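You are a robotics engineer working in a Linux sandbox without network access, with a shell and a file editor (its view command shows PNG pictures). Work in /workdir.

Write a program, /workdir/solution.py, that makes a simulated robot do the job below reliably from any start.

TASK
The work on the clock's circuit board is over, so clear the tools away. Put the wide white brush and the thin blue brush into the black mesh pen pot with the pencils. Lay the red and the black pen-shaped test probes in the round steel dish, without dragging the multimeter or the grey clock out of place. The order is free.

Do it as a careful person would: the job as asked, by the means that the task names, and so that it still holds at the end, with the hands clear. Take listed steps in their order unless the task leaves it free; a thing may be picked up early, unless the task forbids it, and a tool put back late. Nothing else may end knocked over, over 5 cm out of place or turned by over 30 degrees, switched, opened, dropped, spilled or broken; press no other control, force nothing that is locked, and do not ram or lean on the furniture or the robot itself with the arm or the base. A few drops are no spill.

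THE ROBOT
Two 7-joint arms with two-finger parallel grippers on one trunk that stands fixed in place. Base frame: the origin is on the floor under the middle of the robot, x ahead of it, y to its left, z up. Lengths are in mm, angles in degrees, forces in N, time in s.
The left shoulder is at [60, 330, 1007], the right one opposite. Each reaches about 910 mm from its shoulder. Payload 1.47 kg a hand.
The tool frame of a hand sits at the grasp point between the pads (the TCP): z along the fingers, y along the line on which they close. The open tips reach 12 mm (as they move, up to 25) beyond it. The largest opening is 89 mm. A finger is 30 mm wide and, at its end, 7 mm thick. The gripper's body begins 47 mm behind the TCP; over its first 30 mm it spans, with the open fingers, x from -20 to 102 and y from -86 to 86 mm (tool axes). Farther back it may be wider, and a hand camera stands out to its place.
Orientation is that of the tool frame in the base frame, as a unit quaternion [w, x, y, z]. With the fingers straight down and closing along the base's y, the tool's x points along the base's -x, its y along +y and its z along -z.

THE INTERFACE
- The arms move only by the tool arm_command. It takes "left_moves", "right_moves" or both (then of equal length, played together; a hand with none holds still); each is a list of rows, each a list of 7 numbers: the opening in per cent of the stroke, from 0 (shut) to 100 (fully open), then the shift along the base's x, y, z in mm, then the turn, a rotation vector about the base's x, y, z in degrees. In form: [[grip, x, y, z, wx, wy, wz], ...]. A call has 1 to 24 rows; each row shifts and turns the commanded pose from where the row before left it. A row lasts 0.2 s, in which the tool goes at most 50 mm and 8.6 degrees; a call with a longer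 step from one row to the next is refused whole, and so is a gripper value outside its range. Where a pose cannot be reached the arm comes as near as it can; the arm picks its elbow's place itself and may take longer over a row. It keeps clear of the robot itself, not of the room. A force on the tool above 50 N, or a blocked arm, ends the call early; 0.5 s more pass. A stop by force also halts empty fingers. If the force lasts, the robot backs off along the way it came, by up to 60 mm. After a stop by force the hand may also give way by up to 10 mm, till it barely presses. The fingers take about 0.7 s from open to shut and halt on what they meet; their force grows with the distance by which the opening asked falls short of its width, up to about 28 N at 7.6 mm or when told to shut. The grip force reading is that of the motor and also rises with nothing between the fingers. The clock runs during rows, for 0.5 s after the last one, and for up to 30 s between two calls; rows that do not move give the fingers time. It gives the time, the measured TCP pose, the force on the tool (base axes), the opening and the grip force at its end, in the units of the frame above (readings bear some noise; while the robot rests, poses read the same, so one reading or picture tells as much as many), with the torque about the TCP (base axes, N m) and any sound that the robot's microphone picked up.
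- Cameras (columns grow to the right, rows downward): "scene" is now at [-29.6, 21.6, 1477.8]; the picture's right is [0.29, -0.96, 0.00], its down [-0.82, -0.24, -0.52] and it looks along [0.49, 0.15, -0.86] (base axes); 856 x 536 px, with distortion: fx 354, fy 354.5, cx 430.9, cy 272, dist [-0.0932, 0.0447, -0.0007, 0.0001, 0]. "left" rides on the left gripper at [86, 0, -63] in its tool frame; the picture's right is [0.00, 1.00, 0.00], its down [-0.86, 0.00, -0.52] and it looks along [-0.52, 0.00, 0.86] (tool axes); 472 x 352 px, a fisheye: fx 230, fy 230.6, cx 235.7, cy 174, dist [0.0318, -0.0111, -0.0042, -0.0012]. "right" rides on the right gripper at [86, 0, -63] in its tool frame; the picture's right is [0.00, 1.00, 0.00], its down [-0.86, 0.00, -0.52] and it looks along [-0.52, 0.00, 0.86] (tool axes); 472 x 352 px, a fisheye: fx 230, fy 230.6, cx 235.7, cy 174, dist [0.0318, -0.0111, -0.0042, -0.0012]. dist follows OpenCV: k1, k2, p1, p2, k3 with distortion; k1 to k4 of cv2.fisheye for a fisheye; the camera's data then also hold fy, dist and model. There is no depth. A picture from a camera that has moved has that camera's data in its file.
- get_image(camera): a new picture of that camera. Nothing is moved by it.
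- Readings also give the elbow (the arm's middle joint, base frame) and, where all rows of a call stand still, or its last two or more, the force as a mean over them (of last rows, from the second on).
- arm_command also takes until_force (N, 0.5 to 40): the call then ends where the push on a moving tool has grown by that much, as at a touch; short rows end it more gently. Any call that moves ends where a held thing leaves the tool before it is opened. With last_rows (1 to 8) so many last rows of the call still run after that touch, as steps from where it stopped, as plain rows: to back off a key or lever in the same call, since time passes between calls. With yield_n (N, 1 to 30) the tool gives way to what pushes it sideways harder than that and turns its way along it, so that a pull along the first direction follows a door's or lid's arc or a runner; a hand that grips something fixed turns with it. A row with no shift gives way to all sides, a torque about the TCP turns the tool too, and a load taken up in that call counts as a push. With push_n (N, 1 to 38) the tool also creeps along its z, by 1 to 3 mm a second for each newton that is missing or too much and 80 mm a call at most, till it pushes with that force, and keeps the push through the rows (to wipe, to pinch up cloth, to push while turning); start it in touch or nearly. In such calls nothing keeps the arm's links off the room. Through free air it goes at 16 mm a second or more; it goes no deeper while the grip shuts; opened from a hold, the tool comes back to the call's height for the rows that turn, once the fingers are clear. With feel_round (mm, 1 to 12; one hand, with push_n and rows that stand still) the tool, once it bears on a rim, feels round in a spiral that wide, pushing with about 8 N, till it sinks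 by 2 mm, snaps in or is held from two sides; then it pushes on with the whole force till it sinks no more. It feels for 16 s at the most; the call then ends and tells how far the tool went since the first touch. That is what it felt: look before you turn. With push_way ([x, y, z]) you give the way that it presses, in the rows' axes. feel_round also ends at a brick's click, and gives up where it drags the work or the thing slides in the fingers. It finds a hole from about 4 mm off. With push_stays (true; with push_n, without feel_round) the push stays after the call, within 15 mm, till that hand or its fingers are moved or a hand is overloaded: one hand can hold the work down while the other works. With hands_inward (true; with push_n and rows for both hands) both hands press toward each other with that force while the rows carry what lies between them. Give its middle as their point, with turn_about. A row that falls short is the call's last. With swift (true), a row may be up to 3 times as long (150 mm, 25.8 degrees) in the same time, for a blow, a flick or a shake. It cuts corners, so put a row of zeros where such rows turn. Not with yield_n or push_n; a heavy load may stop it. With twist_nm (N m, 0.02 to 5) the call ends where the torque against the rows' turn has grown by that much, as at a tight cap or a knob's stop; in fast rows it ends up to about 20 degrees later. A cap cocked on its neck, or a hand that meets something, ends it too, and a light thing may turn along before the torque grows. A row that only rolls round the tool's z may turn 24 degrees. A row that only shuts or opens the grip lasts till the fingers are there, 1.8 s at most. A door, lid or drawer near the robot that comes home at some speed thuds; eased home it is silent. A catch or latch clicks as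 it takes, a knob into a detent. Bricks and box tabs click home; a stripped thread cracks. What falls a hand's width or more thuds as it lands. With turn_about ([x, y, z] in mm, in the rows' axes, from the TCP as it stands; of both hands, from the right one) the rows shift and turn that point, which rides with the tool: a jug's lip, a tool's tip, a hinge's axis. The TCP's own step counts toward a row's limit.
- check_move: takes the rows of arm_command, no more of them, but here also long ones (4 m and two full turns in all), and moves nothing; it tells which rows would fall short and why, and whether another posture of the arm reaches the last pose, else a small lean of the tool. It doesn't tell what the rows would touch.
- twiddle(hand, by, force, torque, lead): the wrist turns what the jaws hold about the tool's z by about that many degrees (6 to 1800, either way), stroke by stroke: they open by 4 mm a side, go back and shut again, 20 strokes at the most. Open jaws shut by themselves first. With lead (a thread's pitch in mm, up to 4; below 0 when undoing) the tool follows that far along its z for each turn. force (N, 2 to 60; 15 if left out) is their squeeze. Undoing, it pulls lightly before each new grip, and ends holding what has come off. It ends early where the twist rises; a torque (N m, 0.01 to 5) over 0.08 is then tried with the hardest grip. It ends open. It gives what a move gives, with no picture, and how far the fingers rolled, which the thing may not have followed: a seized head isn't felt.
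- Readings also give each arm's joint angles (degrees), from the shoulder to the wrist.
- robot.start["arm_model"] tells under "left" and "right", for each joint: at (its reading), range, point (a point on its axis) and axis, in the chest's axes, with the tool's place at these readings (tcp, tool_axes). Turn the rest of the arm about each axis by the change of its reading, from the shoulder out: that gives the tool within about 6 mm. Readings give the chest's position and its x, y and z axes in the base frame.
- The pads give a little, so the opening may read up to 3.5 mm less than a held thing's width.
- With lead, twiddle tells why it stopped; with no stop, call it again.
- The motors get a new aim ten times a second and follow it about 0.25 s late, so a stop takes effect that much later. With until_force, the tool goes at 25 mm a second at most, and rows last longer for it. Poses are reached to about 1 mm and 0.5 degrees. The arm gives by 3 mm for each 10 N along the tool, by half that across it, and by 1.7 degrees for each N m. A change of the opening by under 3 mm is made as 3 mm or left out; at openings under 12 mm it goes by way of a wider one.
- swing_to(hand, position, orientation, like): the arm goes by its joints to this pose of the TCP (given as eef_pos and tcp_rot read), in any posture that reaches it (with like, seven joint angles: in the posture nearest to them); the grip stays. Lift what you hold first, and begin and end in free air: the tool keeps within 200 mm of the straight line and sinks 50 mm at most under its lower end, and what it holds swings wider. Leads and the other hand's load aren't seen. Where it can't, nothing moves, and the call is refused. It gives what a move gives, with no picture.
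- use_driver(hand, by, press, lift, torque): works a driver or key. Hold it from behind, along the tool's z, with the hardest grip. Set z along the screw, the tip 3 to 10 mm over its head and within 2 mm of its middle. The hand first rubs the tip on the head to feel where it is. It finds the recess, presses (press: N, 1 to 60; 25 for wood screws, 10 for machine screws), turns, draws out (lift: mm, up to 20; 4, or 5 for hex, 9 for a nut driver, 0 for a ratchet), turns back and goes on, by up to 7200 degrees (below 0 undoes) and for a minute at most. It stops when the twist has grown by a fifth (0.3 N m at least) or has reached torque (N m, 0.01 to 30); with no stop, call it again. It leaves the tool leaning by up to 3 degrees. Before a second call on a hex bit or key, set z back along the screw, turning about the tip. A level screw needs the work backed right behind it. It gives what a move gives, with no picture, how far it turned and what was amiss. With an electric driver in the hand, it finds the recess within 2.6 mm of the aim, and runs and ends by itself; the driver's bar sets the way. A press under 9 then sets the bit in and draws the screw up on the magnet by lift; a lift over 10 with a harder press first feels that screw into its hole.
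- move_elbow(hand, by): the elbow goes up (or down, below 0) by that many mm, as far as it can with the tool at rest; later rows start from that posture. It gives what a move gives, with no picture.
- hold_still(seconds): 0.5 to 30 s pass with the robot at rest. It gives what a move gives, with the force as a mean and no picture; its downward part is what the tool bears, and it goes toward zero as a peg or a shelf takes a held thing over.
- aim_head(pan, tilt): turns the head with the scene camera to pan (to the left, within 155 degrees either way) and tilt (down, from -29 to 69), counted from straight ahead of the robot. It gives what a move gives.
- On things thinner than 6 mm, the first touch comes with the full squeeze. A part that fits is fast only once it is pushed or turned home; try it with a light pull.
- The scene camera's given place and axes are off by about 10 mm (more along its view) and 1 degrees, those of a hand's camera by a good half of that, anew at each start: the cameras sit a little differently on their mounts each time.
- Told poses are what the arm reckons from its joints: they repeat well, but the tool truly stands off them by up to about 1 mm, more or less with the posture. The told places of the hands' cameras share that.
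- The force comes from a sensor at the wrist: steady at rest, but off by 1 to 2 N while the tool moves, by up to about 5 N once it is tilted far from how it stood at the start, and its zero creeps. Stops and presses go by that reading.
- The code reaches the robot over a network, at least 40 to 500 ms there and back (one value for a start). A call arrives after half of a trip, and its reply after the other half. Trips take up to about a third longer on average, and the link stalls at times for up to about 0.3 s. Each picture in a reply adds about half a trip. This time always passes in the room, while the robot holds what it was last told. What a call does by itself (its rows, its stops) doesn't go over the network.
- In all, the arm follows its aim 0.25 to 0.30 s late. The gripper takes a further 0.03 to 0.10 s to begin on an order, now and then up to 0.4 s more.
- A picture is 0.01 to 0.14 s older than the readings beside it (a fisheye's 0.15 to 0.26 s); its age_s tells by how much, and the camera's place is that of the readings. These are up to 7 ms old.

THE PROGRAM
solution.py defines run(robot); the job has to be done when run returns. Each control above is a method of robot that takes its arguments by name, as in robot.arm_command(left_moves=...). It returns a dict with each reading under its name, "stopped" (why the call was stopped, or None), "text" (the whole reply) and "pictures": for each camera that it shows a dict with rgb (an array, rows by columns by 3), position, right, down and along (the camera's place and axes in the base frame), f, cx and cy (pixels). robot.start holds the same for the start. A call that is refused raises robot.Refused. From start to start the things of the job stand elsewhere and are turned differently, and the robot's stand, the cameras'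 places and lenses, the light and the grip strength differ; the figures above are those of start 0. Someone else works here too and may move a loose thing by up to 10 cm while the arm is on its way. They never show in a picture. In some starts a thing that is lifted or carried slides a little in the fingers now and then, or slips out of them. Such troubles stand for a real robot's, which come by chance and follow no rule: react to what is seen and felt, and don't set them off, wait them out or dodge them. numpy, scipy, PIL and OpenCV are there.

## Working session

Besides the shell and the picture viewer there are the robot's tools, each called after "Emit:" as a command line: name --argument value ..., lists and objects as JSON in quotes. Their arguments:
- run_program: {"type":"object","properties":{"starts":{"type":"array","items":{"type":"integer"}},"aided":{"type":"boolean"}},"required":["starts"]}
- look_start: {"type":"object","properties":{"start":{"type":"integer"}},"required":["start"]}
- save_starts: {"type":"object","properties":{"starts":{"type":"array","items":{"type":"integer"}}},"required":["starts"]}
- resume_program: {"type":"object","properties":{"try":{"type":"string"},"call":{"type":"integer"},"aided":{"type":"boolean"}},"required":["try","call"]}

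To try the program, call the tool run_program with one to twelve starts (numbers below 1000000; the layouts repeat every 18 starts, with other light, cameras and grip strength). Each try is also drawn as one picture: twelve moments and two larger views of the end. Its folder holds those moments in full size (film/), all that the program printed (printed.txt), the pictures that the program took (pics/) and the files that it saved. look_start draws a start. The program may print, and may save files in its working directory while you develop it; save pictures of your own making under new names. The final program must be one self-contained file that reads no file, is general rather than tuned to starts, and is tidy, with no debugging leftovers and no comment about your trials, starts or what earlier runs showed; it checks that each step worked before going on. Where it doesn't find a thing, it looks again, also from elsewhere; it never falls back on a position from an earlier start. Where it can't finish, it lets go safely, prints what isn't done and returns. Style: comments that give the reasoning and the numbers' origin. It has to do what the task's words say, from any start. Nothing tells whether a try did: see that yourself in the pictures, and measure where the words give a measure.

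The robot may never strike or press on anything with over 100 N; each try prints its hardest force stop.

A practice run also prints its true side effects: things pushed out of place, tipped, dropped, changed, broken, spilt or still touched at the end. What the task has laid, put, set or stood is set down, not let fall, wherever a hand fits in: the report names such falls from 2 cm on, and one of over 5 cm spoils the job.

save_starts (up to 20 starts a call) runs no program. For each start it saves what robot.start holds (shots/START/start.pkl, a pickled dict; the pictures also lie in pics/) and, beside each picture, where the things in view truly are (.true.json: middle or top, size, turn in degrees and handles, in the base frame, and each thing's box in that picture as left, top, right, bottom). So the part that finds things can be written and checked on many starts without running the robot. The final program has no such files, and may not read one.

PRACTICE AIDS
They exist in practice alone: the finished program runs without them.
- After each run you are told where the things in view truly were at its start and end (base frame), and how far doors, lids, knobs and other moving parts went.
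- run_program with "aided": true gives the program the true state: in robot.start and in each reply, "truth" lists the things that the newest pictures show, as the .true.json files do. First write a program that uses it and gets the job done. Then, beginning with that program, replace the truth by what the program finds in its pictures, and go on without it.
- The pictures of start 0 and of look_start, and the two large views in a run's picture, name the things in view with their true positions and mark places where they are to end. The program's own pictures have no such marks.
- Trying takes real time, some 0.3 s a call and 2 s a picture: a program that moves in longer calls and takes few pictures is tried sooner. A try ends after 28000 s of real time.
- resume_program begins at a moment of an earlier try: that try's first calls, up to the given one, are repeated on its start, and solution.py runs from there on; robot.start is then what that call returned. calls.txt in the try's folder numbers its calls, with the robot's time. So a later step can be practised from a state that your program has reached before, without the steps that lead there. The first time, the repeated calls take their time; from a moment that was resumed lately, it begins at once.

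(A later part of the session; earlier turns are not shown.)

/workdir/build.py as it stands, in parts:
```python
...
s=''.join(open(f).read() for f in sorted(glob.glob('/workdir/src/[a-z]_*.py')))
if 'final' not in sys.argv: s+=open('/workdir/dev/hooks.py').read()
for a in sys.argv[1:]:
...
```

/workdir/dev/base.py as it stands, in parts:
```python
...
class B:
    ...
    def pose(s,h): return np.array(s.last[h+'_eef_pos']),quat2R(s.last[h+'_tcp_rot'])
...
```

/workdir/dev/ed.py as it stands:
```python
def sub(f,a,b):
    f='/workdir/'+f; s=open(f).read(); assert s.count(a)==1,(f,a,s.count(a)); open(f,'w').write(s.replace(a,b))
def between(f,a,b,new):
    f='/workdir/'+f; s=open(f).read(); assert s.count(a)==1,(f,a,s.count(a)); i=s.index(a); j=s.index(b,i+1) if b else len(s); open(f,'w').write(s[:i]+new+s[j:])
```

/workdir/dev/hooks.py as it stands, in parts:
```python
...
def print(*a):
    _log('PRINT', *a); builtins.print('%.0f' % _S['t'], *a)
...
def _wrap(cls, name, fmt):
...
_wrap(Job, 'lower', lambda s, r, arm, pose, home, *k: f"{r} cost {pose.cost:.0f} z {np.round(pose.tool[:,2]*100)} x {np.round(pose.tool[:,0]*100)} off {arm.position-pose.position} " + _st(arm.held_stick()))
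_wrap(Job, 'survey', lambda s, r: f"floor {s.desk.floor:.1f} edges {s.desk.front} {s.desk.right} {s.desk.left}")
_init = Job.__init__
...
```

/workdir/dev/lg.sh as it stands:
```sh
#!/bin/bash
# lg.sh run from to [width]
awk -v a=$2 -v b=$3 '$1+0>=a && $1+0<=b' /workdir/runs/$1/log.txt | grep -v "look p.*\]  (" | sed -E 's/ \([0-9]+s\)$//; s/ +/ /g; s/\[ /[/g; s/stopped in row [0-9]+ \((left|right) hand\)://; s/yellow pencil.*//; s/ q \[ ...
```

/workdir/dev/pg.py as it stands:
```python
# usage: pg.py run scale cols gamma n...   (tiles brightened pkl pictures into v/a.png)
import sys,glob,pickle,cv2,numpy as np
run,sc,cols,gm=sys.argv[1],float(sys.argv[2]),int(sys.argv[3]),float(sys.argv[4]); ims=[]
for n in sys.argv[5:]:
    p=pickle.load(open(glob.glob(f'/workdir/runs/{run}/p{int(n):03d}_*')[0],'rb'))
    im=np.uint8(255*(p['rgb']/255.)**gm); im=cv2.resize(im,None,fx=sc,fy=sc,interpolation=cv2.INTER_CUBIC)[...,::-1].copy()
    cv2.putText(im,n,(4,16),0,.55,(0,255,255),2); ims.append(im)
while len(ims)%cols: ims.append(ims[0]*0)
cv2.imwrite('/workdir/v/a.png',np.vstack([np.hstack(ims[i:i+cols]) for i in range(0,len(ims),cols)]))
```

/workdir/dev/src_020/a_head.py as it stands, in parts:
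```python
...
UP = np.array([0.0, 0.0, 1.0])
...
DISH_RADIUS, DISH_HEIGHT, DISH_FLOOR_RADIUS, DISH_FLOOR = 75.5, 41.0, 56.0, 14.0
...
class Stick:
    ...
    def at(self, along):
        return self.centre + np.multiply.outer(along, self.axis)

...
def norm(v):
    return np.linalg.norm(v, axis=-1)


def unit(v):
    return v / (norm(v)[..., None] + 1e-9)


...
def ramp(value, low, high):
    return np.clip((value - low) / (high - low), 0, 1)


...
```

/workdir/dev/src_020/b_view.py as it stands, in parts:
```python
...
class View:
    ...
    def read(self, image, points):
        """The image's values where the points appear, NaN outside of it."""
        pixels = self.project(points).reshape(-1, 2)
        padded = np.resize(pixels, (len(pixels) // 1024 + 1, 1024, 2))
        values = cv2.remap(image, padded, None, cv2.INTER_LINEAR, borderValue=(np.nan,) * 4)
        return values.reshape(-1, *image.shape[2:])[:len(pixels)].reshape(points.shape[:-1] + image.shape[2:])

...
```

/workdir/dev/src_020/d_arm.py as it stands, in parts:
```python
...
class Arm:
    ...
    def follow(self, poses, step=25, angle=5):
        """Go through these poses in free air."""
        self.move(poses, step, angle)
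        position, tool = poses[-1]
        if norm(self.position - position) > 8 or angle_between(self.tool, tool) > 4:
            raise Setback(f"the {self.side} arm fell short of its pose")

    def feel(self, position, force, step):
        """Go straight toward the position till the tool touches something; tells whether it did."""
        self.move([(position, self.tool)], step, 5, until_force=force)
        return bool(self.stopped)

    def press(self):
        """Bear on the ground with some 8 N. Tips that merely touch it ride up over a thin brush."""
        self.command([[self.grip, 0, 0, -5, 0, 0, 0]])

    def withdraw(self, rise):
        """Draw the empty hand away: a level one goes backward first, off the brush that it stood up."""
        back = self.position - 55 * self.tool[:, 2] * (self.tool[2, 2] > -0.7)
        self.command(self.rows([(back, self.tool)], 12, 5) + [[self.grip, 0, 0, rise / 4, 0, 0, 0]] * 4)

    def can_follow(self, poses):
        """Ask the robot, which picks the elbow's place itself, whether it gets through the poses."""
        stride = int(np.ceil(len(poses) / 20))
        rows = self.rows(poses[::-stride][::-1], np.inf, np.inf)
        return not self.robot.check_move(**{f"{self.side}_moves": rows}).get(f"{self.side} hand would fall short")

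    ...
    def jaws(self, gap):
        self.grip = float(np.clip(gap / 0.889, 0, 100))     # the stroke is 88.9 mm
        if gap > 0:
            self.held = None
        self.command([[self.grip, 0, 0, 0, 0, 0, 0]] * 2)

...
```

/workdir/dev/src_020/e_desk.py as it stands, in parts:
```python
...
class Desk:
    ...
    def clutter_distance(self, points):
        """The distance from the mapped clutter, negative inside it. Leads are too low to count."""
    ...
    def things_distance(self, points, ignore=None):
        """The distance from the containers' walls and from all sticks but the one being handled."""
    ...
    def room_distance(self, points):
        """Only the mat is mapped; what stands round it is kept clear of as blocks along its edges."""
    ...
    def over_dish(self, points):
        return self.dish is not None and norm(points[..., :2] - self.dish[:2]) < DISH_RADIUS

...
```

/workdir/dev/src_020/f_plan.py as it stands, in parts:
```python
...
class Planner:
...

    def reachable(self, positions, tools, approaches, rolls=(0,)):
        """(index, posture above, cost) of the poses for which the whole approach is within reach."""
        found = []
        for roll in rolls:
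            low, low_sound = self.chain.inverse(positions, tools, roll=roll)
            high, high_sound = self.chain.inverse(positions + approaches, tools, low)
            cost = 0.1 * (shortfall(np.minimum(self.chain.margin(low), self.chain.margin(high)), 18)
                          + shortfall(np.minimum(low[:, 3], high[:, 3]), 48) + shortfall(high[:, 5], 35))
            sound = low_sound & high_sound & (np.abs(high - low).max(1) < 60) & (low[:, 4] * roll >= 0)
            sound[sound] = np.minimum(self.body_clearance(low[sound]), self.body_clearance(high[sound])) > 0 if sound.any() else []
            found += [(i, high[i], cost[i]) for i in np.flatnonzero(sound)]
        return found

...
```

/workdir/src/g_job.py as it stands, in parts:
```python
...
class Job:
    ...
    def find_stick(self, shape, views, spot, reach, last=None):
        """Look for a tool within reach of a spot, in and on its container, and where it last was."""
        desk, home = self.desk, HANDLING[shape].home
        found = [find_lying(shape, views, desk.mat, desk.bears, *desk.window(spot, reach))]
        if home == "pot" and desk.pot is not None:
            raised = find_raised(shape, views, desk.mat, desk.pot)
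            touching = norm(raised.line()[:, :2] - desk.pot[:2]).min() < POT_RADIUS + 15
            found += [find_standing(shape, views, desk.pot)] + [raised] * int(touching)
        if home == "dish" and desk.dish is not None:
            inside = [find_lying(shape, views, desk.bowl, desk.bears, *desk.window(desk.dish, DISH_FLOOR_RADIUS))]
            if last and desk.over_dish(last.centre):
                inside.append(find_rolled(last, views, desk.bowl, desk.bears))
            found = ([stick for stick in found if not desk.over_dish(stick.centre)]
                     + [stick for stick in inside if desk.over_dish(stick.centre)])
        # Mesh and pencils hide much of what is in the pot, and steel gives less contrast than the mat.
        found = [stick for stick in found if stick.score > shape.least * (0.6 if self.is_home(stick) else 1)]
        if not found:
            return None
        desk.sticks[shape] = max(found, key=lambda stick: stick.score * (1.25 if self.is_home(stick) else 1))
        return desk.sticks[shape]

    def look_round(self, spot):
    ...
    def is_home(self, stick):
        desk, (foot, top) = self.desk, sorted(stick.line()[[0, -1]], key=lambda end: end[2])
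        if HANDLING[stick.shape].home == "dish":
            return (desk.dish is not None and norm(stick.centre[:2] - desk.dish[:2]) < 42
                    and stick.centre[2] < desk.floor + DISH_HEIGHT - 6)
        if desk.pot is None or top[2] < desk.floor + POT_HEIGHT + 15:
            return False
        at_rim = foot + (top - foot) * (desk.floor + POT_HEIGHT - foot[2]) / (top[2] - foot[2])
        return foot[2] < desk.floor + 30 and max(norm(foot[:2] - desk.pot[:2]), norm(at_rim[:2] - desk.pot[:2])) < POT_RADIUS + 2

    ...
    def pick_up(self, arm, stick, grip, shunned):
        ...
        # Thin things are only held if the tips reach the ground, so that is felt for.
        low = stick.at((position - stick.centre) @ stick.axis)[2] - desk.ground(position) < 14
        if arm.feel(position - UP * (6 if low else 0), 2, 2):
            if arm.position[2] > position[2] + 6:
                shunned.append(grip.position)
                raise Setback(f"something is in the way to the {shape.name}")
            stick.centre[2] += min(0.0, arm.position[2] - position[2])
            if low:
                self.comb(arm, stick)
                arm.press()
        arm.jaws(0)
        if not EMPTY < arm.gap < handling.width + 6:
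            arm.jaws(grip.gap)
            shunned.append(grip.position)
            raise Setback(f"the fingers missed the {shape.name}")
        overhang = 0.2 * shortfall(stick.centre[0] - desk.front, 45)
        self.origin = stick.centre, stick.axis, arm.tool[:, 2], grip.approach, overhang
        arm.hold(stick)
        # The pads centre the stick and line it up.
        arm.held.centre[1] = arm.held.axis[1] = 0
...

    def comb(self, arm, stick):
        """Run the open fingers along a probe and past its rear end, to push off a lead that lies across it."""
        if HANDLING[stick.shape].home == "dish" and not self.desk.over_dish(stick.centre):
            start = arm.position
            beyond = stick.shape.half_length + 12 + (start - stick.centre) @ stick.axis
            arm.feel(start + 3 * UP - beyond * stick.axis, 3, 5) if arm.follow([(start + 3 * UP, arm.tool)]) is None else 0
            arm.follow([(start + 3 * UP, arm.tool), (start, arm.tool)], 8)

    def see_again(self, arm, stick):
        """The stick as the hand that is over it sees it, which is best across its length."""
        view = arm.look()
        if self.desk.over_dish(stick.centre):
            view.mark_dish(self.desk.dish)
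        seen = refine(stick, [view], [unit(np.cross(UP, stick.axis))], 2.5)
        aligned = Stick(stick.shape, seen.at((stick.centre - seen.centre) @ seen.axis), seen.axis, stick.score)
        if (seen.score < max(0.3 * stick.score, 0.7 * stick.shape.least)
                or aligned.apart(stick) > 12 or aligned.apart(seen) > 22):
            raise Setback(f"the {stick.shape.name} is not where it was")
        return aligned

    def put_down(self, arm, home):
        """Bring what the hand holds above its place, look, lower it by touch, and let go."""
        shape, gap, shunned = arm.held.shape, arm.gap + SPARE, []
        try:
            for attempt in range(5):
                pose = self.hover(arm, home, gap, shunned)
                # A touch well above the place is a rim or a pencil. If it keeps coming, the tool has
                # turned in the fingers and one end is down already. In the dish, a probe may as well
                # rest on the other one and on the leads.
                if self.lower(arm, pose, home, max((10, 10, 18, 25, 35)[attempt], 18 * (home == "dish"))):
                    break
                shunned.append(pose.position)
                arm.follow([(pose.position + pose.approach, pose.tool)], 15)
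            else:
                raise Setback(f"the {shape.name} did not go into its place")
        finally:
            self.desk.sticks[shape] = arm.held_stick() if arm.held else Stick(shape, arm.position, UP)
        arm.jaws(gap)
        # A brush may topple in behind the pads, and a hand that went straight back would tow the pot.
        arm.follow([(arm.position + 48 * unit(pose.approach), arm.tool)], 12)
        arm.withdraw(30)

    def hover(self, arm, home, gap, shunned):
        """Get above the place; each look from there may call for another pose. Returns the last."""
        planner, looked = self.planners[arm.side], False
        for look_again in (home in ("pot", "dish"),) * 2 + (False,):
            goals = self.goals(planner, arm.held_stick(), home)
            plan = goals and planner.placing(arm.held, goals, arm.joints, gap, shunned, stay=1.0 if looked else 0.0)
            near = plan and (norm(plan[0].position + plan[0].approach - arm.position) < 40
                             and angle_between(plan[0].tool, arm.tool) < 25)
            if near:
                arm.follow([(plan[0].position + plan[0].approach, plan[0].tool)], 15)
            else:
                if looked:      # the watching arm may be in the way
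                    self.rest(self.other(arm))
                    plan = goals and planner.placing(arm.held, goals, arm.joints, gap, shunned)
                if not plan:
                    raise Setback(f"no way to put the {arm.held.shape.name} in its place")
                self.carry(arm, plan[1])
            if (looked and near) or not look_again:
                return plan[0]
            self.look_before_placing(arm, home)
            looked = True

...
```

View /workdir/v/a.png

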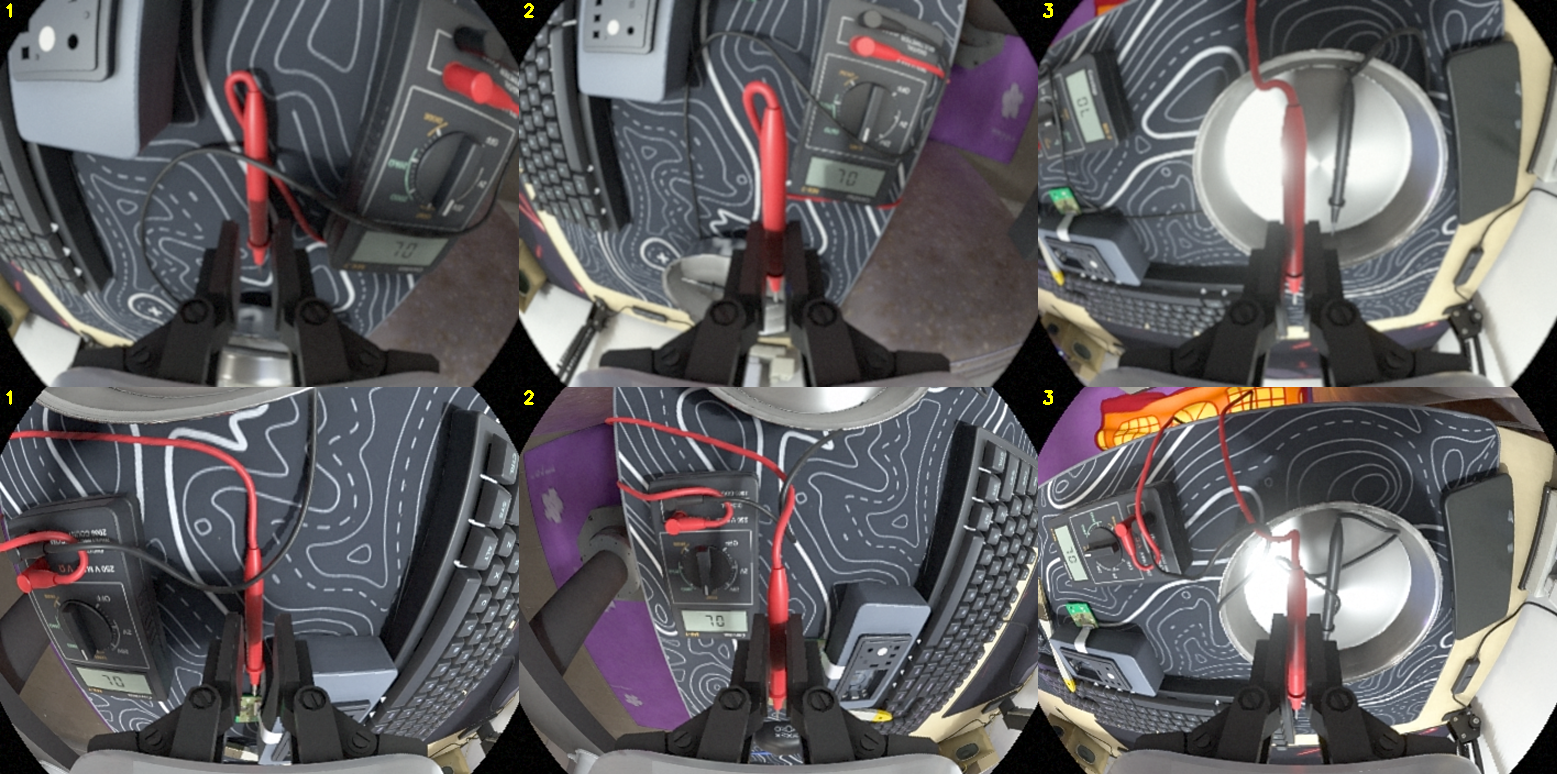

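Emit:
resume_program --try "020_start47" --call 93 --aided true

```text
start 47: the program ran to its end; ended at 273 s after 40 calls; force stops 0; side effects: none; picture: runs/026_start47/film.png
truly, at the start (base frame, mm): flat brush middle [679.0, 106.0, 774.0], turned 171.0 degrees; pen pot middle [656.0, -258.0, 802.0], turned 115.0 degrees; fine brush middle [559.0, -131.0, 756.0], turned -20.0 degrees; test probe middle [657.0, 271.0, 759.0], turned -88.0 degrees; steel parts dish middle [630.0, 460.0, 774.0], turned -90.0 degrees; test probe middle [703.0, 350.0, 758.0], turned -90.0 degrees; multimeter middle [540.0, 284.0, 768.0], turned 158.0 degrees; alarm clock middle [705.0, 196.0, 772.0], turned -95.0 degrees; test lead plug middle [546.0, 323.0, 788.0], turned 158.0 degrees; range dial middle [542.0, 289.0, 785.0], turned to 135.0 degrees (shut 0.0, open 270.0); test lead plug middle [552.0, 336.0, 788.0], turned 158.0 degrees; test lead middle [533.0, 325.0, 710.0]; short pencil middle [647.0, -249.0, 823.0], turned 115.0 degrees
truly, at the end (base frame, mm): flat brush middle [679.0, 106.0, 774.0], turned 171.0 degrees; pen pot middle [656.0, -258.0, 802.0], turned 115.0 degrees; fine brush middle [559.0, -131.0, 756.0], turned -20.0 degrees; test probe middle [635.0, 448.0, 776.0], turned 15.0 degrees; steel parts dish middle [630.0, 459.0, 774.0], turned -90.0 degrees; test probe middle [631.0, 473.0, 773.0], turned 13.0 degrees; multimeter middle [542.0, 288.0, 768.0], turned 159.0 degrees; alarm clock middle [705.0, 196.0, 772.0], turned -95.0 degrees; test lead middle [585.0, 454.0, 783.0]; test lead plug middle [553.0, 340.0, 788.0], turned 159.0 degrees; test lead plug middle [548.0, 327.0, 788.0], turned 159.0 degrees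; phone middle [623.0, 599.0, 758.0], turned -70.0 degrees; ctrl key middle [771.0, 394.0, 782.0], slid to -0.0 (shut 0.0, open 4.0); phone charger middle [597.0, 689.0, 818.0], turned -90.0 degrees; sys key middle [770.0, 370.0, 782.0], slid to -0.0 (shut 0.0, open 4.0); lamp adaptor middle [631.0, 689.0, 822.0], turned -90.0 degrees
truly, parts that move: range dial turns from 0 (shut) to 270 (open) degrees: 135 at the start, 135 to 135 on the way, 135 at the end; menu mouse button slides from 0 (shut) to 1 (open) mm: -0 at the start, -0 to -0 on the way, -0 at the end; main mouse button slides from 0 (shut) to 1 (open) mm: -0 at the start, -0 to -0 on the way, -0 at the end; keypad enter key slides from 0 (shut) to 4 (open) mm: -0 at the start, -0 to -0 on the way, -0 at the end; keypad period key slides from 0 (shut) to 4 (open) mm: -0 at the start, -0 to -0 on the way, -0 at the end; keypad zero key slides from 0 (shut) to 4 (open) mm: -0 at the start, -0 to -0 on the way, -0 at the end; keypad three key slides from 0 (shut) to 4 (open) mm: -0 at the start, -0 to -0 on the way, -0 at the end; right key slides from 0 (shut) to 4 (open) mm: -0 at the start, -0 to -0 on the way, -0 at the end
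```

Emit:
resume_program --try "020_start50" --call 93 --aided true

```text
start 50: the program ran to its end; ended at 258 s after 41 calls; force stops 0; side effects: none; picture: runs/027_start50/film.png
truly, at the start (base frame, mm): flat brush middle [579.0, 157.0, 774.0], turned 171.0 degrees; pen pot middle [623.0, -95.0, 802.0], turned 140.0 degrees; fine brush middle [455.0, -115.0, 756.0], turned 79.0 degrees; test probe middle [557.0, 321.0, 759.0], turned -88.0 degrees; steel parts dish middle [530.0, 510.0, 774.0], turned -90.0 degrees; test probe middle [717.0, 597.0, 758.0], turned 95.0 degrees; multimeter middle [467.0, 276.0, 766.0], turned 15.0 degrees; alarm clock middle [605.0, 246.0, 772.0], turned -95.0 degrees; range dial middle [468.0, 272.0, 783.0], turned to 135.0 degrees (shut 0.0, open 270.0); test lead plug middle [485.0, 242.0, 787.0], turned 15.0 degrees; short pencil middle [611.0, -90.0, 823.0], turned 140.0 degrees; test lead middle [576.0, 373.0, 763.0]; test lead plug middle [489.0, 228.0, 787.0], turned 15.0 degrees; short pencil middle [635.0, -100.0, 823.0], turned 140.0 degrees; ribbon cable middle [567.0, 246.0, 777.0], its own corners [[564.0, 254.0, 762.0], [564.0, 237.0, 762.0], [577.0, 238.0, 788.0], [578.0, 255.0, 788.0]], 53% lying open; computer mouse middle [547.0, 61.0, 773.0], turned -91.0 degrees
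truly, at the end (base frame, mm): flat brush middle [579.0, 157.0, 774.0], turned 171.0 degrees; pen pot middle [623.0, -95.0, 802.0], turned 140.0 degrees; fine brush middle [455.0, -115.0, 756.0], turned 79.0 degrees; test probe middle [539.0, 497.0, 777.0], turned 24.0 degrees; steel parts dish middle [530.0, 510.0, 774.0], turned -90.0 degrees; test probe middle [537.0, 523.0, 779.0], turned 17.0 degrees; multimeter middle [467.0, 276.0, 766.0], turned 15.0 degrees; alarm clock middle [605.0, 246.0, 772.0], turned -95.0 degrees; test lead middle [534.0, 428.0, 781.0]; phone middle [523.0, 650.0, 758.0], turned -70.0 degrees; ctrl key middle [671.0, 444.0, 782.0], slid to -0.0 (shut 0.0, open 4.0); sys key middle [670.0, 421.0, 782.0], slid to -0.0 (shut 0.0, open 4.0); shift key middle [690.0, 434.0, 782.0], slid to -0.0 (shut 0.0, open 4.0); alt key middle [669.0, 397.0, 782.0], slid to -0.0 (shut 0.0, open 4.0); phone charger middle [497.0, 740.0, 818.0], turned -90.0 degrees; lamp adaptor middle [531.0, 740.0, 822.0], turned -90.0 degrees
truly, parts that move: range dial turns from 0 (shut) to 270 (open) degrees: 135 at the start, 135 to 135 on the way, 135 at the end; menu mouse button slides from 0 (shut) to 1 (open) mm: -0 at the start, -0 to -0 on the way, -0 at the end; keypad enter key slides from 0 (shut) to 4 (open) mm: -0 at the start, -0 to -0 on the way, -0 at the end; keypad period key slides from 0 (shut) to 4 (open) mm: -0 at the start, -0 to -0 on the way, -0 at the end; main mouse button slides from 0 (shut) to 1 (open) mm: -0 at the start, -0 to -0 on the way, -0 at the end; keypad three key slides from 0 (shut) to 4 (open) mm: -0 at the start, -0 to -0 on the way, -0 at the end; keypad plus key slides from 0 (shut) to 4 (open) mm: -0 at the start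, -0 to -0 on the way, -0 at the end; keypad minus key slides from 0 (shut) to 4 (open) mm: -0 at the start, -0 to -0 on the way, -0 at the end
```

```bash
cd /workdir; cat > dev/p2.sh <<'EOF'
#!/bin/bash
# p2.sh runA runB n...
a=$1; b=$2; shift; shift; python dev/pg.py $a 1.1 $# 0.7 $@; cp v/a.png v/b.png; python dev/pg.py $b 1.1 $# 0.7 $@; python -c "
import cv2,numpy as np
cv2.imwrite('v/a.png',np.vstack([cv2.imread('v/b.png'),cv2.imread('v/a.png')]))"
EOF
bash dev/p2.sh 026_start47 027_start50 1 2 3; grep -h "choose_grip\|jaws" runs/026_start47/log.txt runs/027_start50/log.txt | cut -c1-130
```

```text
  201 choose_grip left dish grip 14 gap 22 s -25 [658.8 297.2 779.1] z [  -0.    7. -100.] x [   5. -100.   -7.] q [  4  30   0  9
  207 jaws left [658.1 296.7 967.2] q [ 0 23  1 86  2 67 63] gap 21.1 F [0.2, -0.3, -0.3]   (6s)
  232 jaws left [659.3 297.7 779.1] q [  2  38   2  95  -6  47 -78] gap 8.4 F [-1.0, -0.1, 7.2]   (7s)
  252 jaws left [610.1 440.6 803.5] q [  0  32 -13 101   9  51  -2] gap 21.6 F [0.3, -0.1, -0.2]   (9s)
  190 choose_grip left dish grip 5 gap 22 s -23 [556.5 345.5 778.7] z [   0.   -7. -100.] x [   3. -100.    7.] q [ -3  12   0 119
  196 jaws left [536.4 359.8 964.1] q [-11  -4   4 125  12  50  29] gap 22.0 F [0.2, -0.2, 0.1]   (4s)
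  219 jaws left [557.8 346.6 778.7] q [ -4  22   1 122   6  35 -96] gap 8.7 F [-1.5, -0.1, 8.3]   (4s)
  240 jaws left [514.9 485.9 798.1] q [ -6  15 -11 129   5  30   2] gap 21.7 F [0.2, -0.2, 0.0]   (9s)
```

View /workdir/v/a.png

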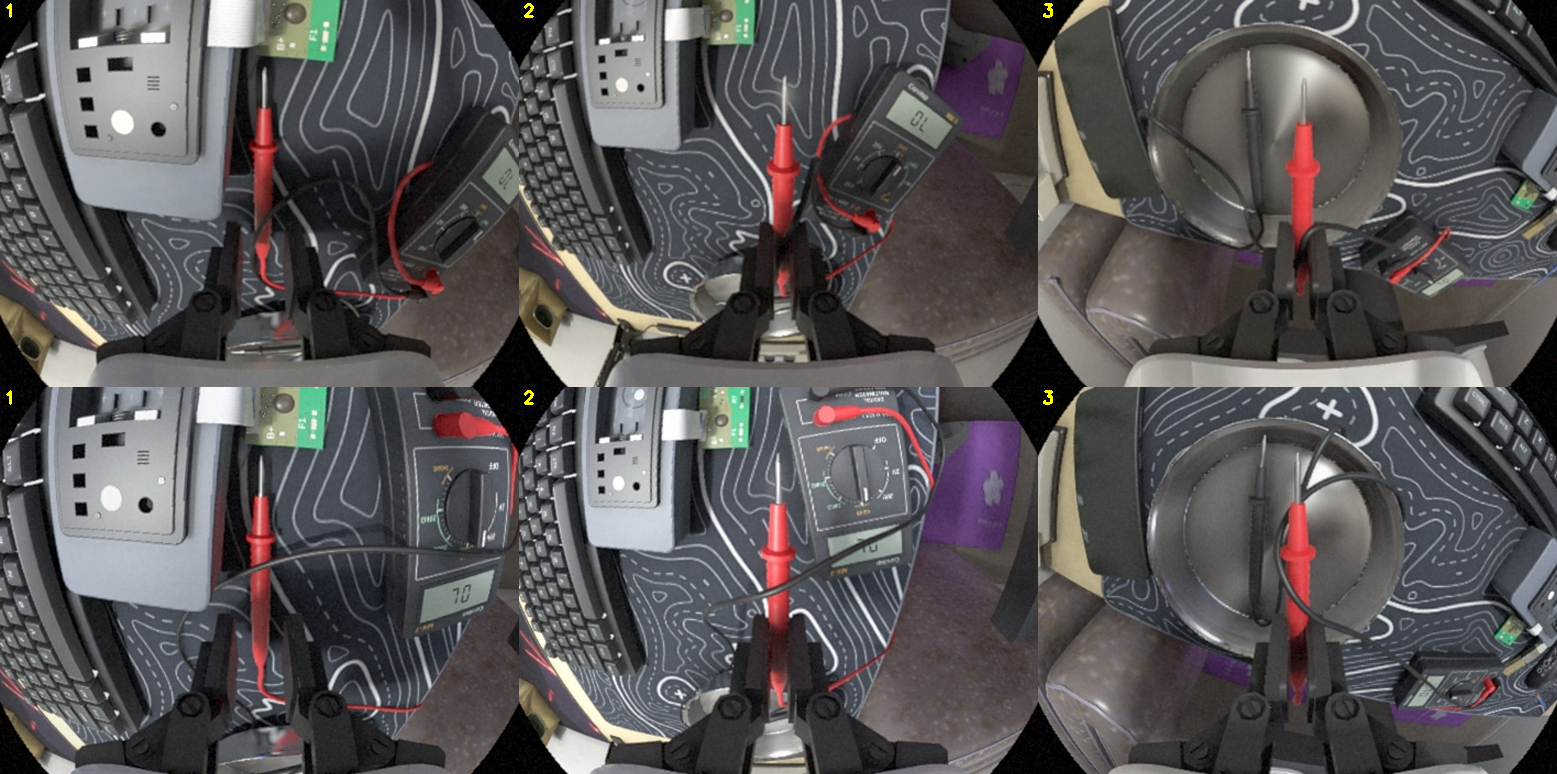

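```bash
cd /workdir; bash dev/lg.sh 020_start40 130 480 200 | grep -v "feel to\|swing\|follow\|carry"; python dev/pg.py 020_start40 1.3 3 0.7 18 19 20 21 22 23
```

```text
 136 jaws left [707.1 395.7 779.7] gap 12.0 F [-2.1, 0.0, 7.4] 
 138 pick_up held [-6.1 0. 21.1] [100. 0. 1.]
 145 look p017 left cam [716.6 545.5 913.6] test p[657, 321, 759]y-88t3 test p[627, 524, 833]y12t22
 145 find_home dish True [628.8 509.4 753.1] sc 0.91 n1 
 150 lower False cost 6 z [1. 0. -100.] x [97. 26. 1.] off [0. -0.4 22.7] black probe [625.2 522.4 795.3] [97 26 0] sc 0.00
 154 look p018 left cam [711.4 555.8 913.4] test p[622, 534, 833]y12t22
 154 find_home dish True [630.5 509.4 753.1] sc 0.91 n1 
 159 lower False cost 10 z [1. 0. -100.] x [97. 26. 1.] off [-0. 0.4 20.5] black probe [624.2 532.9 793.1] [97 26 0] sc 0.00
 164 look p019 left cam [692.9 581.8 914.3] test p[616, 530, 834]y32t22
 164 find_home dish True [629.9 509.4 753.1] sc 0.95 n1 
 169 lower False cost 7 z [1. 0. -100.] x [82. 57. 1.] off [0.7 0.4 18.9] black probe [616.8 529.4 791.5] [82 58 0] sc 0.00
 173 look p020 left cam [663.8 599. 913.6] test p[610, 524, 834]y52t22
 173 find_home dish True [629. 509. 753.1] sc 0.85 n1 
 179 lower True cost 7 z [0. 1. -100.] x [57. 82. 1.] off [-0.5 0.5 19.8] black probe [608.8 523.3 792.4] [57 82 0] sc 0.00
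 180 jaws left [612.6 527.4 814.4] gap 24.8 F [0.0, 0.5, 0.0] 
 189 look p021 left cam [670.8 431.9 1024.4] test p[605, 525, 781]y55t14
 199 find_home dish True [630.1 510.5 753.1] sc 0.62 n3 
 199 find_stick black probe [601.4 529.1 796.2] [51 86 -8] sc 0.52 home False
 199 choose_grip left dish grip 5 gap 22 s -22 [590.8 511.4 813.9] z [-4. -7. -100.] x [-51. -86. 8.]
 210 jaws left [561.3 561.8 959.3] gap 21.6 F [-0.8, -0.4, -0.3] 
 215 seen black probe [605.9 527.4 796.1] [62 78 -8] sc 0.44 apart 12.6
 221 seen black probe [601.3 522.6 796.7] [57 82 -8] sc 0.53 apart 6.9
 227 jaws left [593.4 510.1 816.3] gap 2.4 F [1.4, 0.0, 2.6] 
 228 jaws left [592.4 509.9 814.2] gap 22.0 F [0.1, -0.1, 0.4] 
 228 pick_up SETBACK the fingers missed the black probe
 228 PRINT Setback: the fingers missed the black probe.
 237 look p026 left cam [663.1 438.9 1024.6] test p[607, 524, 781]y52t14
 246 find_home dish True [630.6 510.6 753.1] sc 0.62 n3 
 246 find_stick black probe [602.8 529.2 795.4] [53 85 -6] sc 0.47 home False
 246 choose_grip left dish grip 9 gap 22 s -13 [596.5 519.2 812.1] z [-7. -11. -99.] x [53. 84. -13.]
 257 jaws left [552.7 566.7 958.7] gap 21.6 F [-0.3, -0.3, -0.2] 
 260 seen black probe [614.7 541. 794.4] [60 80 -6] sc 0.36 apart 18.3
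 260 pick_up SETBACK the black probe is not where it was
 260 PRINT Setback: the black probe is not where it was.
 278 find_home dish True [630.2 510.6 753.1] sc 0.61 n3 
 278 find_stick black probe [751.9 226. 781.8] [19 -92 -33] sc 0.65 home False
 295 find_stick None black probe
 313 find_home dish True [629.9 511. 753.1] sc 0.73 n3 
 313 find_stick black probe [608.5 532.7 783.3] [-67 -74 -4] sc 0.34 home True
 332 find_home dish True [630.1 509.5 753.1] sc 0.63 n3 
 332 find_stick red probe [657.5 322.2 758.6] [3 -100 0] sc 0.89 home False
 332 choose_grip left dish grip 5 gap 22 s -22 [656.8 344.2 778.1] z [0. 0. -100.] x [3. -100. 0.]
 342 jaws left [626.2 376.5 958.5] gap 22.0 F [0.0, -0.2, -0.4] 
 346 seen red probe [656.5 323.9 758.6] [3 -100 0] sc 0.91 apart 2.1
 352 seen red probe [656.5 324.2 758.6] [3 -100 0] sc 0.80 apart 2.0
 359 jaws left [656. 344.3 778.4] gap 9.2 F [-2.8, 0.1, 8.4] 
 361 pick_up held [22.2 0. 19.8] [100. 0. -0.]
 370 look p044 left cam [690.9 535.5 912. ] test p[639, 499, 834]y35t3
 370 find_home dish True [629.9 510.1 753.1] sc 0.87 n1 
 377 lower True cost 6 z [-0. -0. -100.] x [82. 57. -0.] off [0.7 0.6 8.3] red probe [638.6 499.3 780.9] [82 57 0] sc 0.00
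 378 jaws left [620.4 486.2 800.5] gap 22.8 F [0.0, -0.1, 0.2] 
 386 look p045 left cam [671.3 443.7 1024.7] test p[639, 500, 775]y34t6
 396 find_home dish True [630.1 510.6 753.1] sc 0.65 n3 
 396 find_stick black probe [599.7 524.8 796.4] [-51 -85 -10] sc 0.53 home False
 396 choose_grip left dish grip 9 gap 22 s 5 [596.4 519.2 811.8] z [2. 3. -100.] x [51. 86. 3.]
 408 jaws left [559.6 570.9 958.6] gap 21.2 F [-0.7, -0.1, -0.4] 
 411 seen black probe [604.9 529. 797.1] [-52 -85 -10] sc 0.49 apart 6.9
 417 seen black probe [608.4 531.8 797.5] [-45 -89 -10] sc 0.40 apart 12.4
 427 jaws left [601.4 517. 812.4] gap 2.8 F [1.1, 0.6, 1.3] 
 428 jaws left [601.5 517. 812.4] gap 22.0 F [-0.2, 0.2, 0.4] 
 428 pick_up SETBACK the fingers missed the black probe
 428 PRINT Setback: the fingers missed the black probe.
 436 look p050 left cam [662.2 433.6 1024.4] test p[640, 499, 775]y34t7 test p[610, 523, 779]y54t28
 446 find_home dish True [630.2 510.2 753.1] sc 0.63 n3 
 446 find_stick black probe [751.4 222.7 786.3] [0 -100 -7] sc 0.59 home False
 462 find_stick None black probe
```

View /workdir/v/a.png

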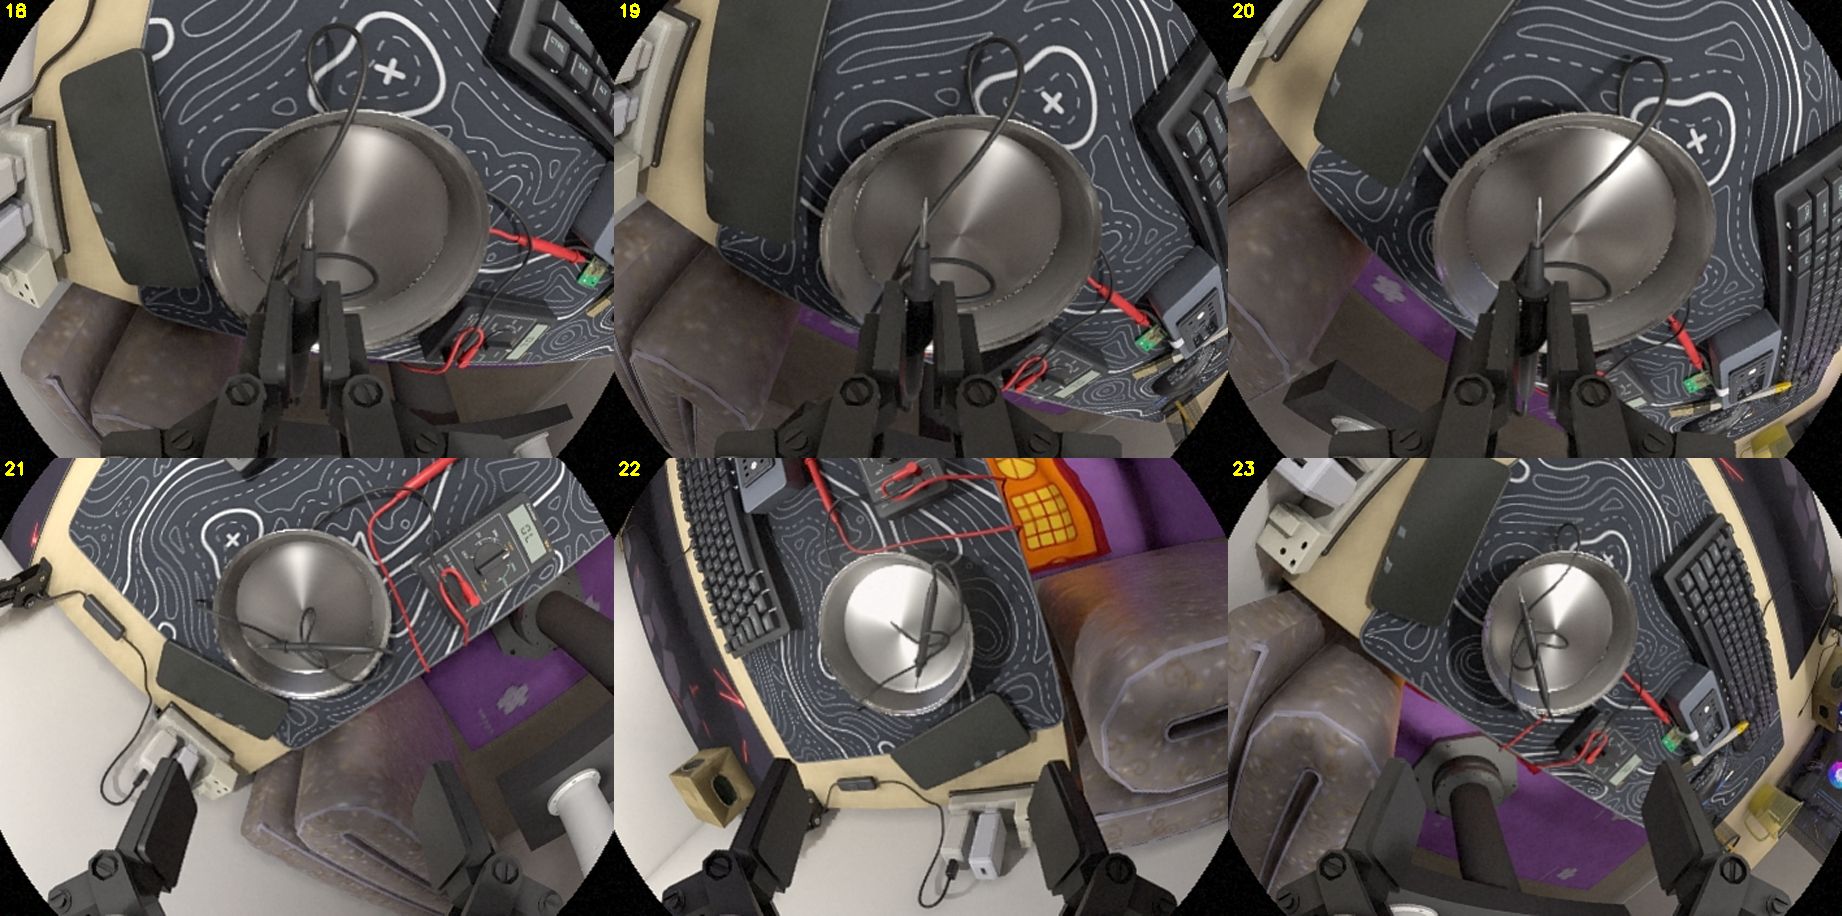

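```bash
cd /workdir; python - <<'EOF'
exec(open('/workdir/dev/ed.py').read())
between('src/g_job.py','    def comb(self, arm, stick):','    def see_again(self','''    def comb(self, arm, stick):
        """Run the open fingers along a probe and past its rear end, and come back.

        That pushes off a lead that lies across the probe. It would otherwise hook on the fingers
        and tow the meter, with too little force to be felt.
        """
        start = arm.position
        way = start + 3 * UP - np.outer(np.arange(0, (start - stick.at(-68.0)) @ stick.axis + 4, 4), stick.axis)
        way = way[:self.planners[arm.side].clear_steps(way, stick.shape)]
        if len(way) > 3 and arm.can_follow([(way[-1], arm.tool)]):
            arm.follow([(way[0], arm.tool)])
            arm.feel(way[-1], 3, 5)
            arm.follow([(way[0], arm.tool), (start, arm.tool)], 8)

''')
sub('src/g_job.py','''            if low:
                self.comb(arm, stick)
                arm.press()
''','''            if low and handling.home == "dish" and not desk.over_dish(stick.centre):
                self.comb(arm, stick)
            if low:
                arm.press()
''')
between('src/g_job.py','''        arm.jaws(gap)
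        # A brush may topple''','''    def hover(self''','''        # A brush that leans on a pad can hook on it and be lifted out, or topple in behind it and
        # tow the pot. So the fingers open as far as there is room, and again once above the pencils.
        way_out = arm.position + np.outer(np.linspace(0, 48, 5), unit(pose.approach))
        for stage in (0, 2):
            gap = self.planners[arm.side].widest(way_out[stage:], shape, gap) if home == "pot" else gap
            arm.jaws(gap)
            arm.follow([(way_out[stage + 2], arm.tool)], 12)
        arm.withdraw(30)

''')
sub('src/f_plan.py','''    def reachable(self, positions''','''    def clear_steps(self, positions, shape):
        """Through how many of the positions the hand gets, as it is turned and opened, close over the desk."""
        hand = self.hand(positions, self.arm.tool, self.arm.gap)
        # A lead that arches up is mapped as clutter too, but only as a thin one.
        clear = ((self.desk.things_distance(hand, shape).min(1) > 3) & (self.desk.clutter_distance(hand).min(1) > -6)
                 & (self.desk.room_distance(hand).min(1) > 3))
        return int(np.cumprod(clear).sum())

    def widest(self, positions, shape, gap):
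        """How far the fingers can go on opening at all of the positions, 8 mm clear of other things."""
        for wider in np.arange(gap + 8, 89, 8):
            if self.desk.things_distance(self.hand(positions, self.arm.tool, wider), shape).min() < 8:
                break
            gap = wider
        return gap

    def reachable(self, positions''')
sub('src/g_job.py','''                    and stick.centre[2] < desk.floor + DISH_HEIGHT - 6)''','''                    and foot[2] < desk.floor + DISH_HEIGHT)''')
sub('src/g_job.py','''        desk.sticks[shape] = max(found, key=lambda stick: stick.score * (1.25 if self.is_home(stick) else 1))
        return desk.sticks[shape]
''','''
        def likelihood(stick):
            strayed = ramp(norm(stick.centre - last.centre), 110, 250) if last else 0
            return stick.score * (1.25 if self.is_home(stick) else 1) * (1 - 0.3 * strayed)
        desk.sticks[shape] = max(found, key=likelihood)
        return desk.sticks[shape]
''')
sub('dev/hooks.py',"_wrap(Job, 'survey'","_wrap(Planner, 'clear_steps', lambda s, r, p, sh: f'{r} of {len(p)}')\n_wrap(Job, 'survey'")
EOF
cat > dev/jump.py <<'EOF'
# things that moved before they were first handled
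import sys,glob,re,numpy as np
for d in sorted(glob.glob('/workdir/runs/*')):
    if not any(a in d for a in sys.argv[1:]): continue
    try: L=open(d+'/log.txt').read().split('\n')
    except: continue
    first={}; out=[]; picked=set()
    for l in L:
        m=re.search(r'find_stick (\w+ \w+) ',l)
        if m: cur=m.group(1)
        if ' jaws ' in l and re.search(r'F \[.*, ([\d.]+)\]',l) : pass
        if 'pick_up held' in l: picked.add({'bl':'test p','re':'test p','wh':'flat b'}.get(cur[:2]) if cur!='blue brush' else 'fine b')
        if 'look p' in l:
            for n,c in re.findall(r'(flat b|fine b|pen po|steel |test p)\[([^\]]*)\]',l):
                c=np.array(c.split(','),float); P=first.setdefault(n,[])
                if n in picked: continue
                if len(P)<(2 if n=='test p' else 1) and all(np.linalg.norm(c-p)>30 for p in P): P.append(c)
                elif min(np.linalg.norm(c-p) for p in P)>8: out.append((l.split()[0],n,P[-1].tolist(),c.tolist())); P.append(c)
    if out: print(d.split('/')[-1],out[:3])
EOF
python dev/jump.py 005 006 009 01 020
```

```text
009_start3 [('188', 'test p', [705.0, 350.0, 759.0], [699.0, 329.0, 758.0])]
010_start10 [('1057', 'fine b', [490.0, -42.0, 756.0], [498.0, -41.0, 756.0])]
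010_start8 [('853', 'pen po', [535.0, -195.0, 802.0], [544.0, -201.0, 802.0])]
013_start10 [('338', 'fine b', [490.0, -42.0, 756.0], [511.0, -44.0, 756.0])]
013_start11 [('274', 'steel ', [630.0, 460.0, 774.0], [639.0, 470.0, 774.0])]
017_start38 [('390', 'fine b', [629.0, -206.0, 756.0], [617.0, -205.0, 756.0])]
017_start40 [('334', 'steel ', [630.0, 510.0, 774.0], [632.0, 524.0, 774.0])]
017_start45 [('412', 'pen po', [540.0, -181.0, 802.0], [512.0, -192.0, 802.0])]
```

```bash
cd /workdir; bash dev/lg.sh 020_start46 255 345 210 | grep -v "swing"; grep -n "slipped" runs/017_start38/log.txt | head -2; bash dev/lg.sh 017_start38 355 395 210 | grep -v swing
```

```text
 263 find_home pot True [581.4 -79.4 752.8] sc 0.48 n3 
 263 find_stick blue brush [489.2 -41.6 755.8] [-2 -100 0] sc 0.89 home False
 263 choose_grip right pot NONE
 263 choose_grip right mat grip 254 gap 12 s -10 [489.3 -31.7 778.7] z [-0. -7. -100.] x [2. 100. -7.]
 272 jaws right [477.4 -22.4 967.4] gap 12.0 F [0.4, -0.5, 0.1] 
 275 seen blue brush [489.3 -42.7 755.8] [-2 -100 0] sc 0.97 apart 1.2
 276 follow right [489.6 -31.7 863.8] gap 12.0 F [0.3, -0.2, 0.6] 
 279 feel to [489.5 -31.7 798.7] right [489.6 -31.4 799.4] gap 12.0 F [0.4, -0.5, 0.2] 
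 280 seen blue brush [489.5 -45.7 755.8] [-2 -100 0] sc 0.88 apart 4.2
 281 follow right [489.4 -31.3 799.3] gap 12.0 F [0.4, -0.5, 0.6] 
 282 feel to [489.8 -31.7 784.7] right [490.2 -32. 784.1] gap 12.0 F [-0.2, -0.6, 0.5] 
 284 feel to [489.8 -31.7 772.7] right [490.6 -31.8 779.1] gap 12.0 F [-0.2, -0.5, 1.2]  the force on
 286 jaws right [491.6 -30.8 778.6] gap 5.5 F [-1.5, -1.4, 8.9] 
 288 follow SETBACK the blue brush slipped out of the fingers
 288 pick_up SETBACK the blue brush slipped out of the fingers
 288 PRINT Setback: the blue brush slipped out of the fingers.
 289 jaws right [489.4 -32.5 824.9] gap 12.9 F [0.0, -0.3, 0.5] 
 297 look p035 right cam [566.7 -107.1 1028.4] fine b[486, -43, 756]y-91t108
 307 find_home pot True [581.4 -79. 752.8] sc 0.48 n3 
 307 find_stick blue brush [485.5 -43. 755.8] [-3 -100 0] sc 0.91 home False
 307 choose_grip right pot grip 337 gap 12 s 62 [483.9 -104.8 780.6] z [1. 24. -97.] x [-2. -97. -24.]
 307 choose_grip right mat grip 109 gap 12 s -9 [485.7 -34.2 777.8] z [0. 0. -100.] x [3. 100. 0.]
 317 jaws right [458. -23.8 965.4] gap 12.4 F [0.1, -0.5, 0.3] 
 319 seen blue brush [486. -44.6 755.8] [-2 -100 0] sc 0.87 apart 1.8
 320 follow right [485.9 -34.1 863.1] gap 12.4 F [0.0, -0.5, 0.4] 
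 324 feel to [486.3 -34.2 797.8] right [485.9 -34.4 796.4] gap 12.4 F [0.3, -0.2, 0.4] 
 324 seen blue brush [486. -45.7 755.8] [-2 -100 0] sc 0.88 apart 2.7
 326 follow right [486. -34.2 796.8] gap 12.4 F [0.4, -0.4, 0.2] 
 327 feel to [486.2 -34.2 783.8] right [486.9 -34.9 783.7] gap 12.4 F [0.0, -0.2, 0.3] 
 328 feel to [486.2 -34.2 771.8] right [486.5 -34. 778.1] gap 12.4 F [0.1, -0.1, 0.9]  the force on 
 330 jaws right [486.7 -32.7 777.7] gap 5.3 F [-2.3, -1.2, 8.6] 
 332 follow right [486.1 -34.3 858.6] gap 5.3 F [0.2, -0.2, 0.1] 
 332 pick_up held [-10.4 0. 21.9] [-100. 0. -0.]
 337 follow right [610.9 -204.1 847.4] gap 5.3 F [0.0, -0.2, 0.7] 
 337 carry clear 44 elbow [224.0, -269.9, 1248.0]
 341 feel to [610.3 -204. 791.7] right [610.7 -203.9 790.7] gap 5.3 F [0.3, -0.5, 0.6] 
 343 feel to [610.3 -204. 762.7] right [611.3 -203.7 777.7] gap 5.3 F [0.3, -0.6, 0.3]  the force 
 343 lower True cost 55 z [0. -0. -100.] x [100. -0. 0.] off [1. 0.3 0. ] blue brush [601. -203.8 755.8] [-100 0 0] sc 0.00
 344 jaws right [611.4 -203.7 778.1] gap 17.9 F [0.6, -0.7, 1.4] 
146:  380 follow SETBACK the blue brush slipped out of the fingers
147:  380 pick_up SETBACK the blue brush slipped out of the fingers
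 361 jaws right [624. -183.6 966.9] gap 18.8 F [-0.1, -0.4, -0.2] 
 363 seen blue brush [628.2 -208.1 755.4] [-16 -99 0] sc 0.94 apart 2.2
 365 follow right [619.3 -260.6 863.7] gap 18.8 F [0.0, -0.2, -0.2] 
 369 feel to [619.5 -260.5 798.4] right [619.5 -260.3 797.3] gap 18.8 F [-0.2, -0.1, -0.1] 
 370 seen blue brush [628.8 -207.5 755.4] [-16 -99 0] sc 0.87 apart 1.4
 371 follow right [619.5 -260.4 797.4] gap 18.8 F [-0.2, -0.2, -0.1] 
 373 feel to [619.9 -260.5 784.4] right [619.7 -260.3 784.8] gap 18.8 F [-0.3, -0.1, 0.0] 
 375 feel to [619.9 -260.5 772.4] right [620.5 -260.2 779.4] gap 18.8 F [0.0, -0.3, 0.3]  the force 
 377 jaws right [621.7 -260.1 778.9] gap 6.1 F [-0.6, -0.2, 7.6] 
 380 follow SETBACK the blue brush slipped out of the fingers
 380 pick_up SETBACK the blue brush slipped out of the fingers
 380 PRINT Setback: the blue brush slipped out of the fingers.
 382 jaws right [619.9 -260.4 818.5] gap 12.8 F [0.0, -0.2, -0.2] 
 390 look p040 right cam [676.9 -303.5 1030.2] fine b[617, -205, 756]y-99t150
```

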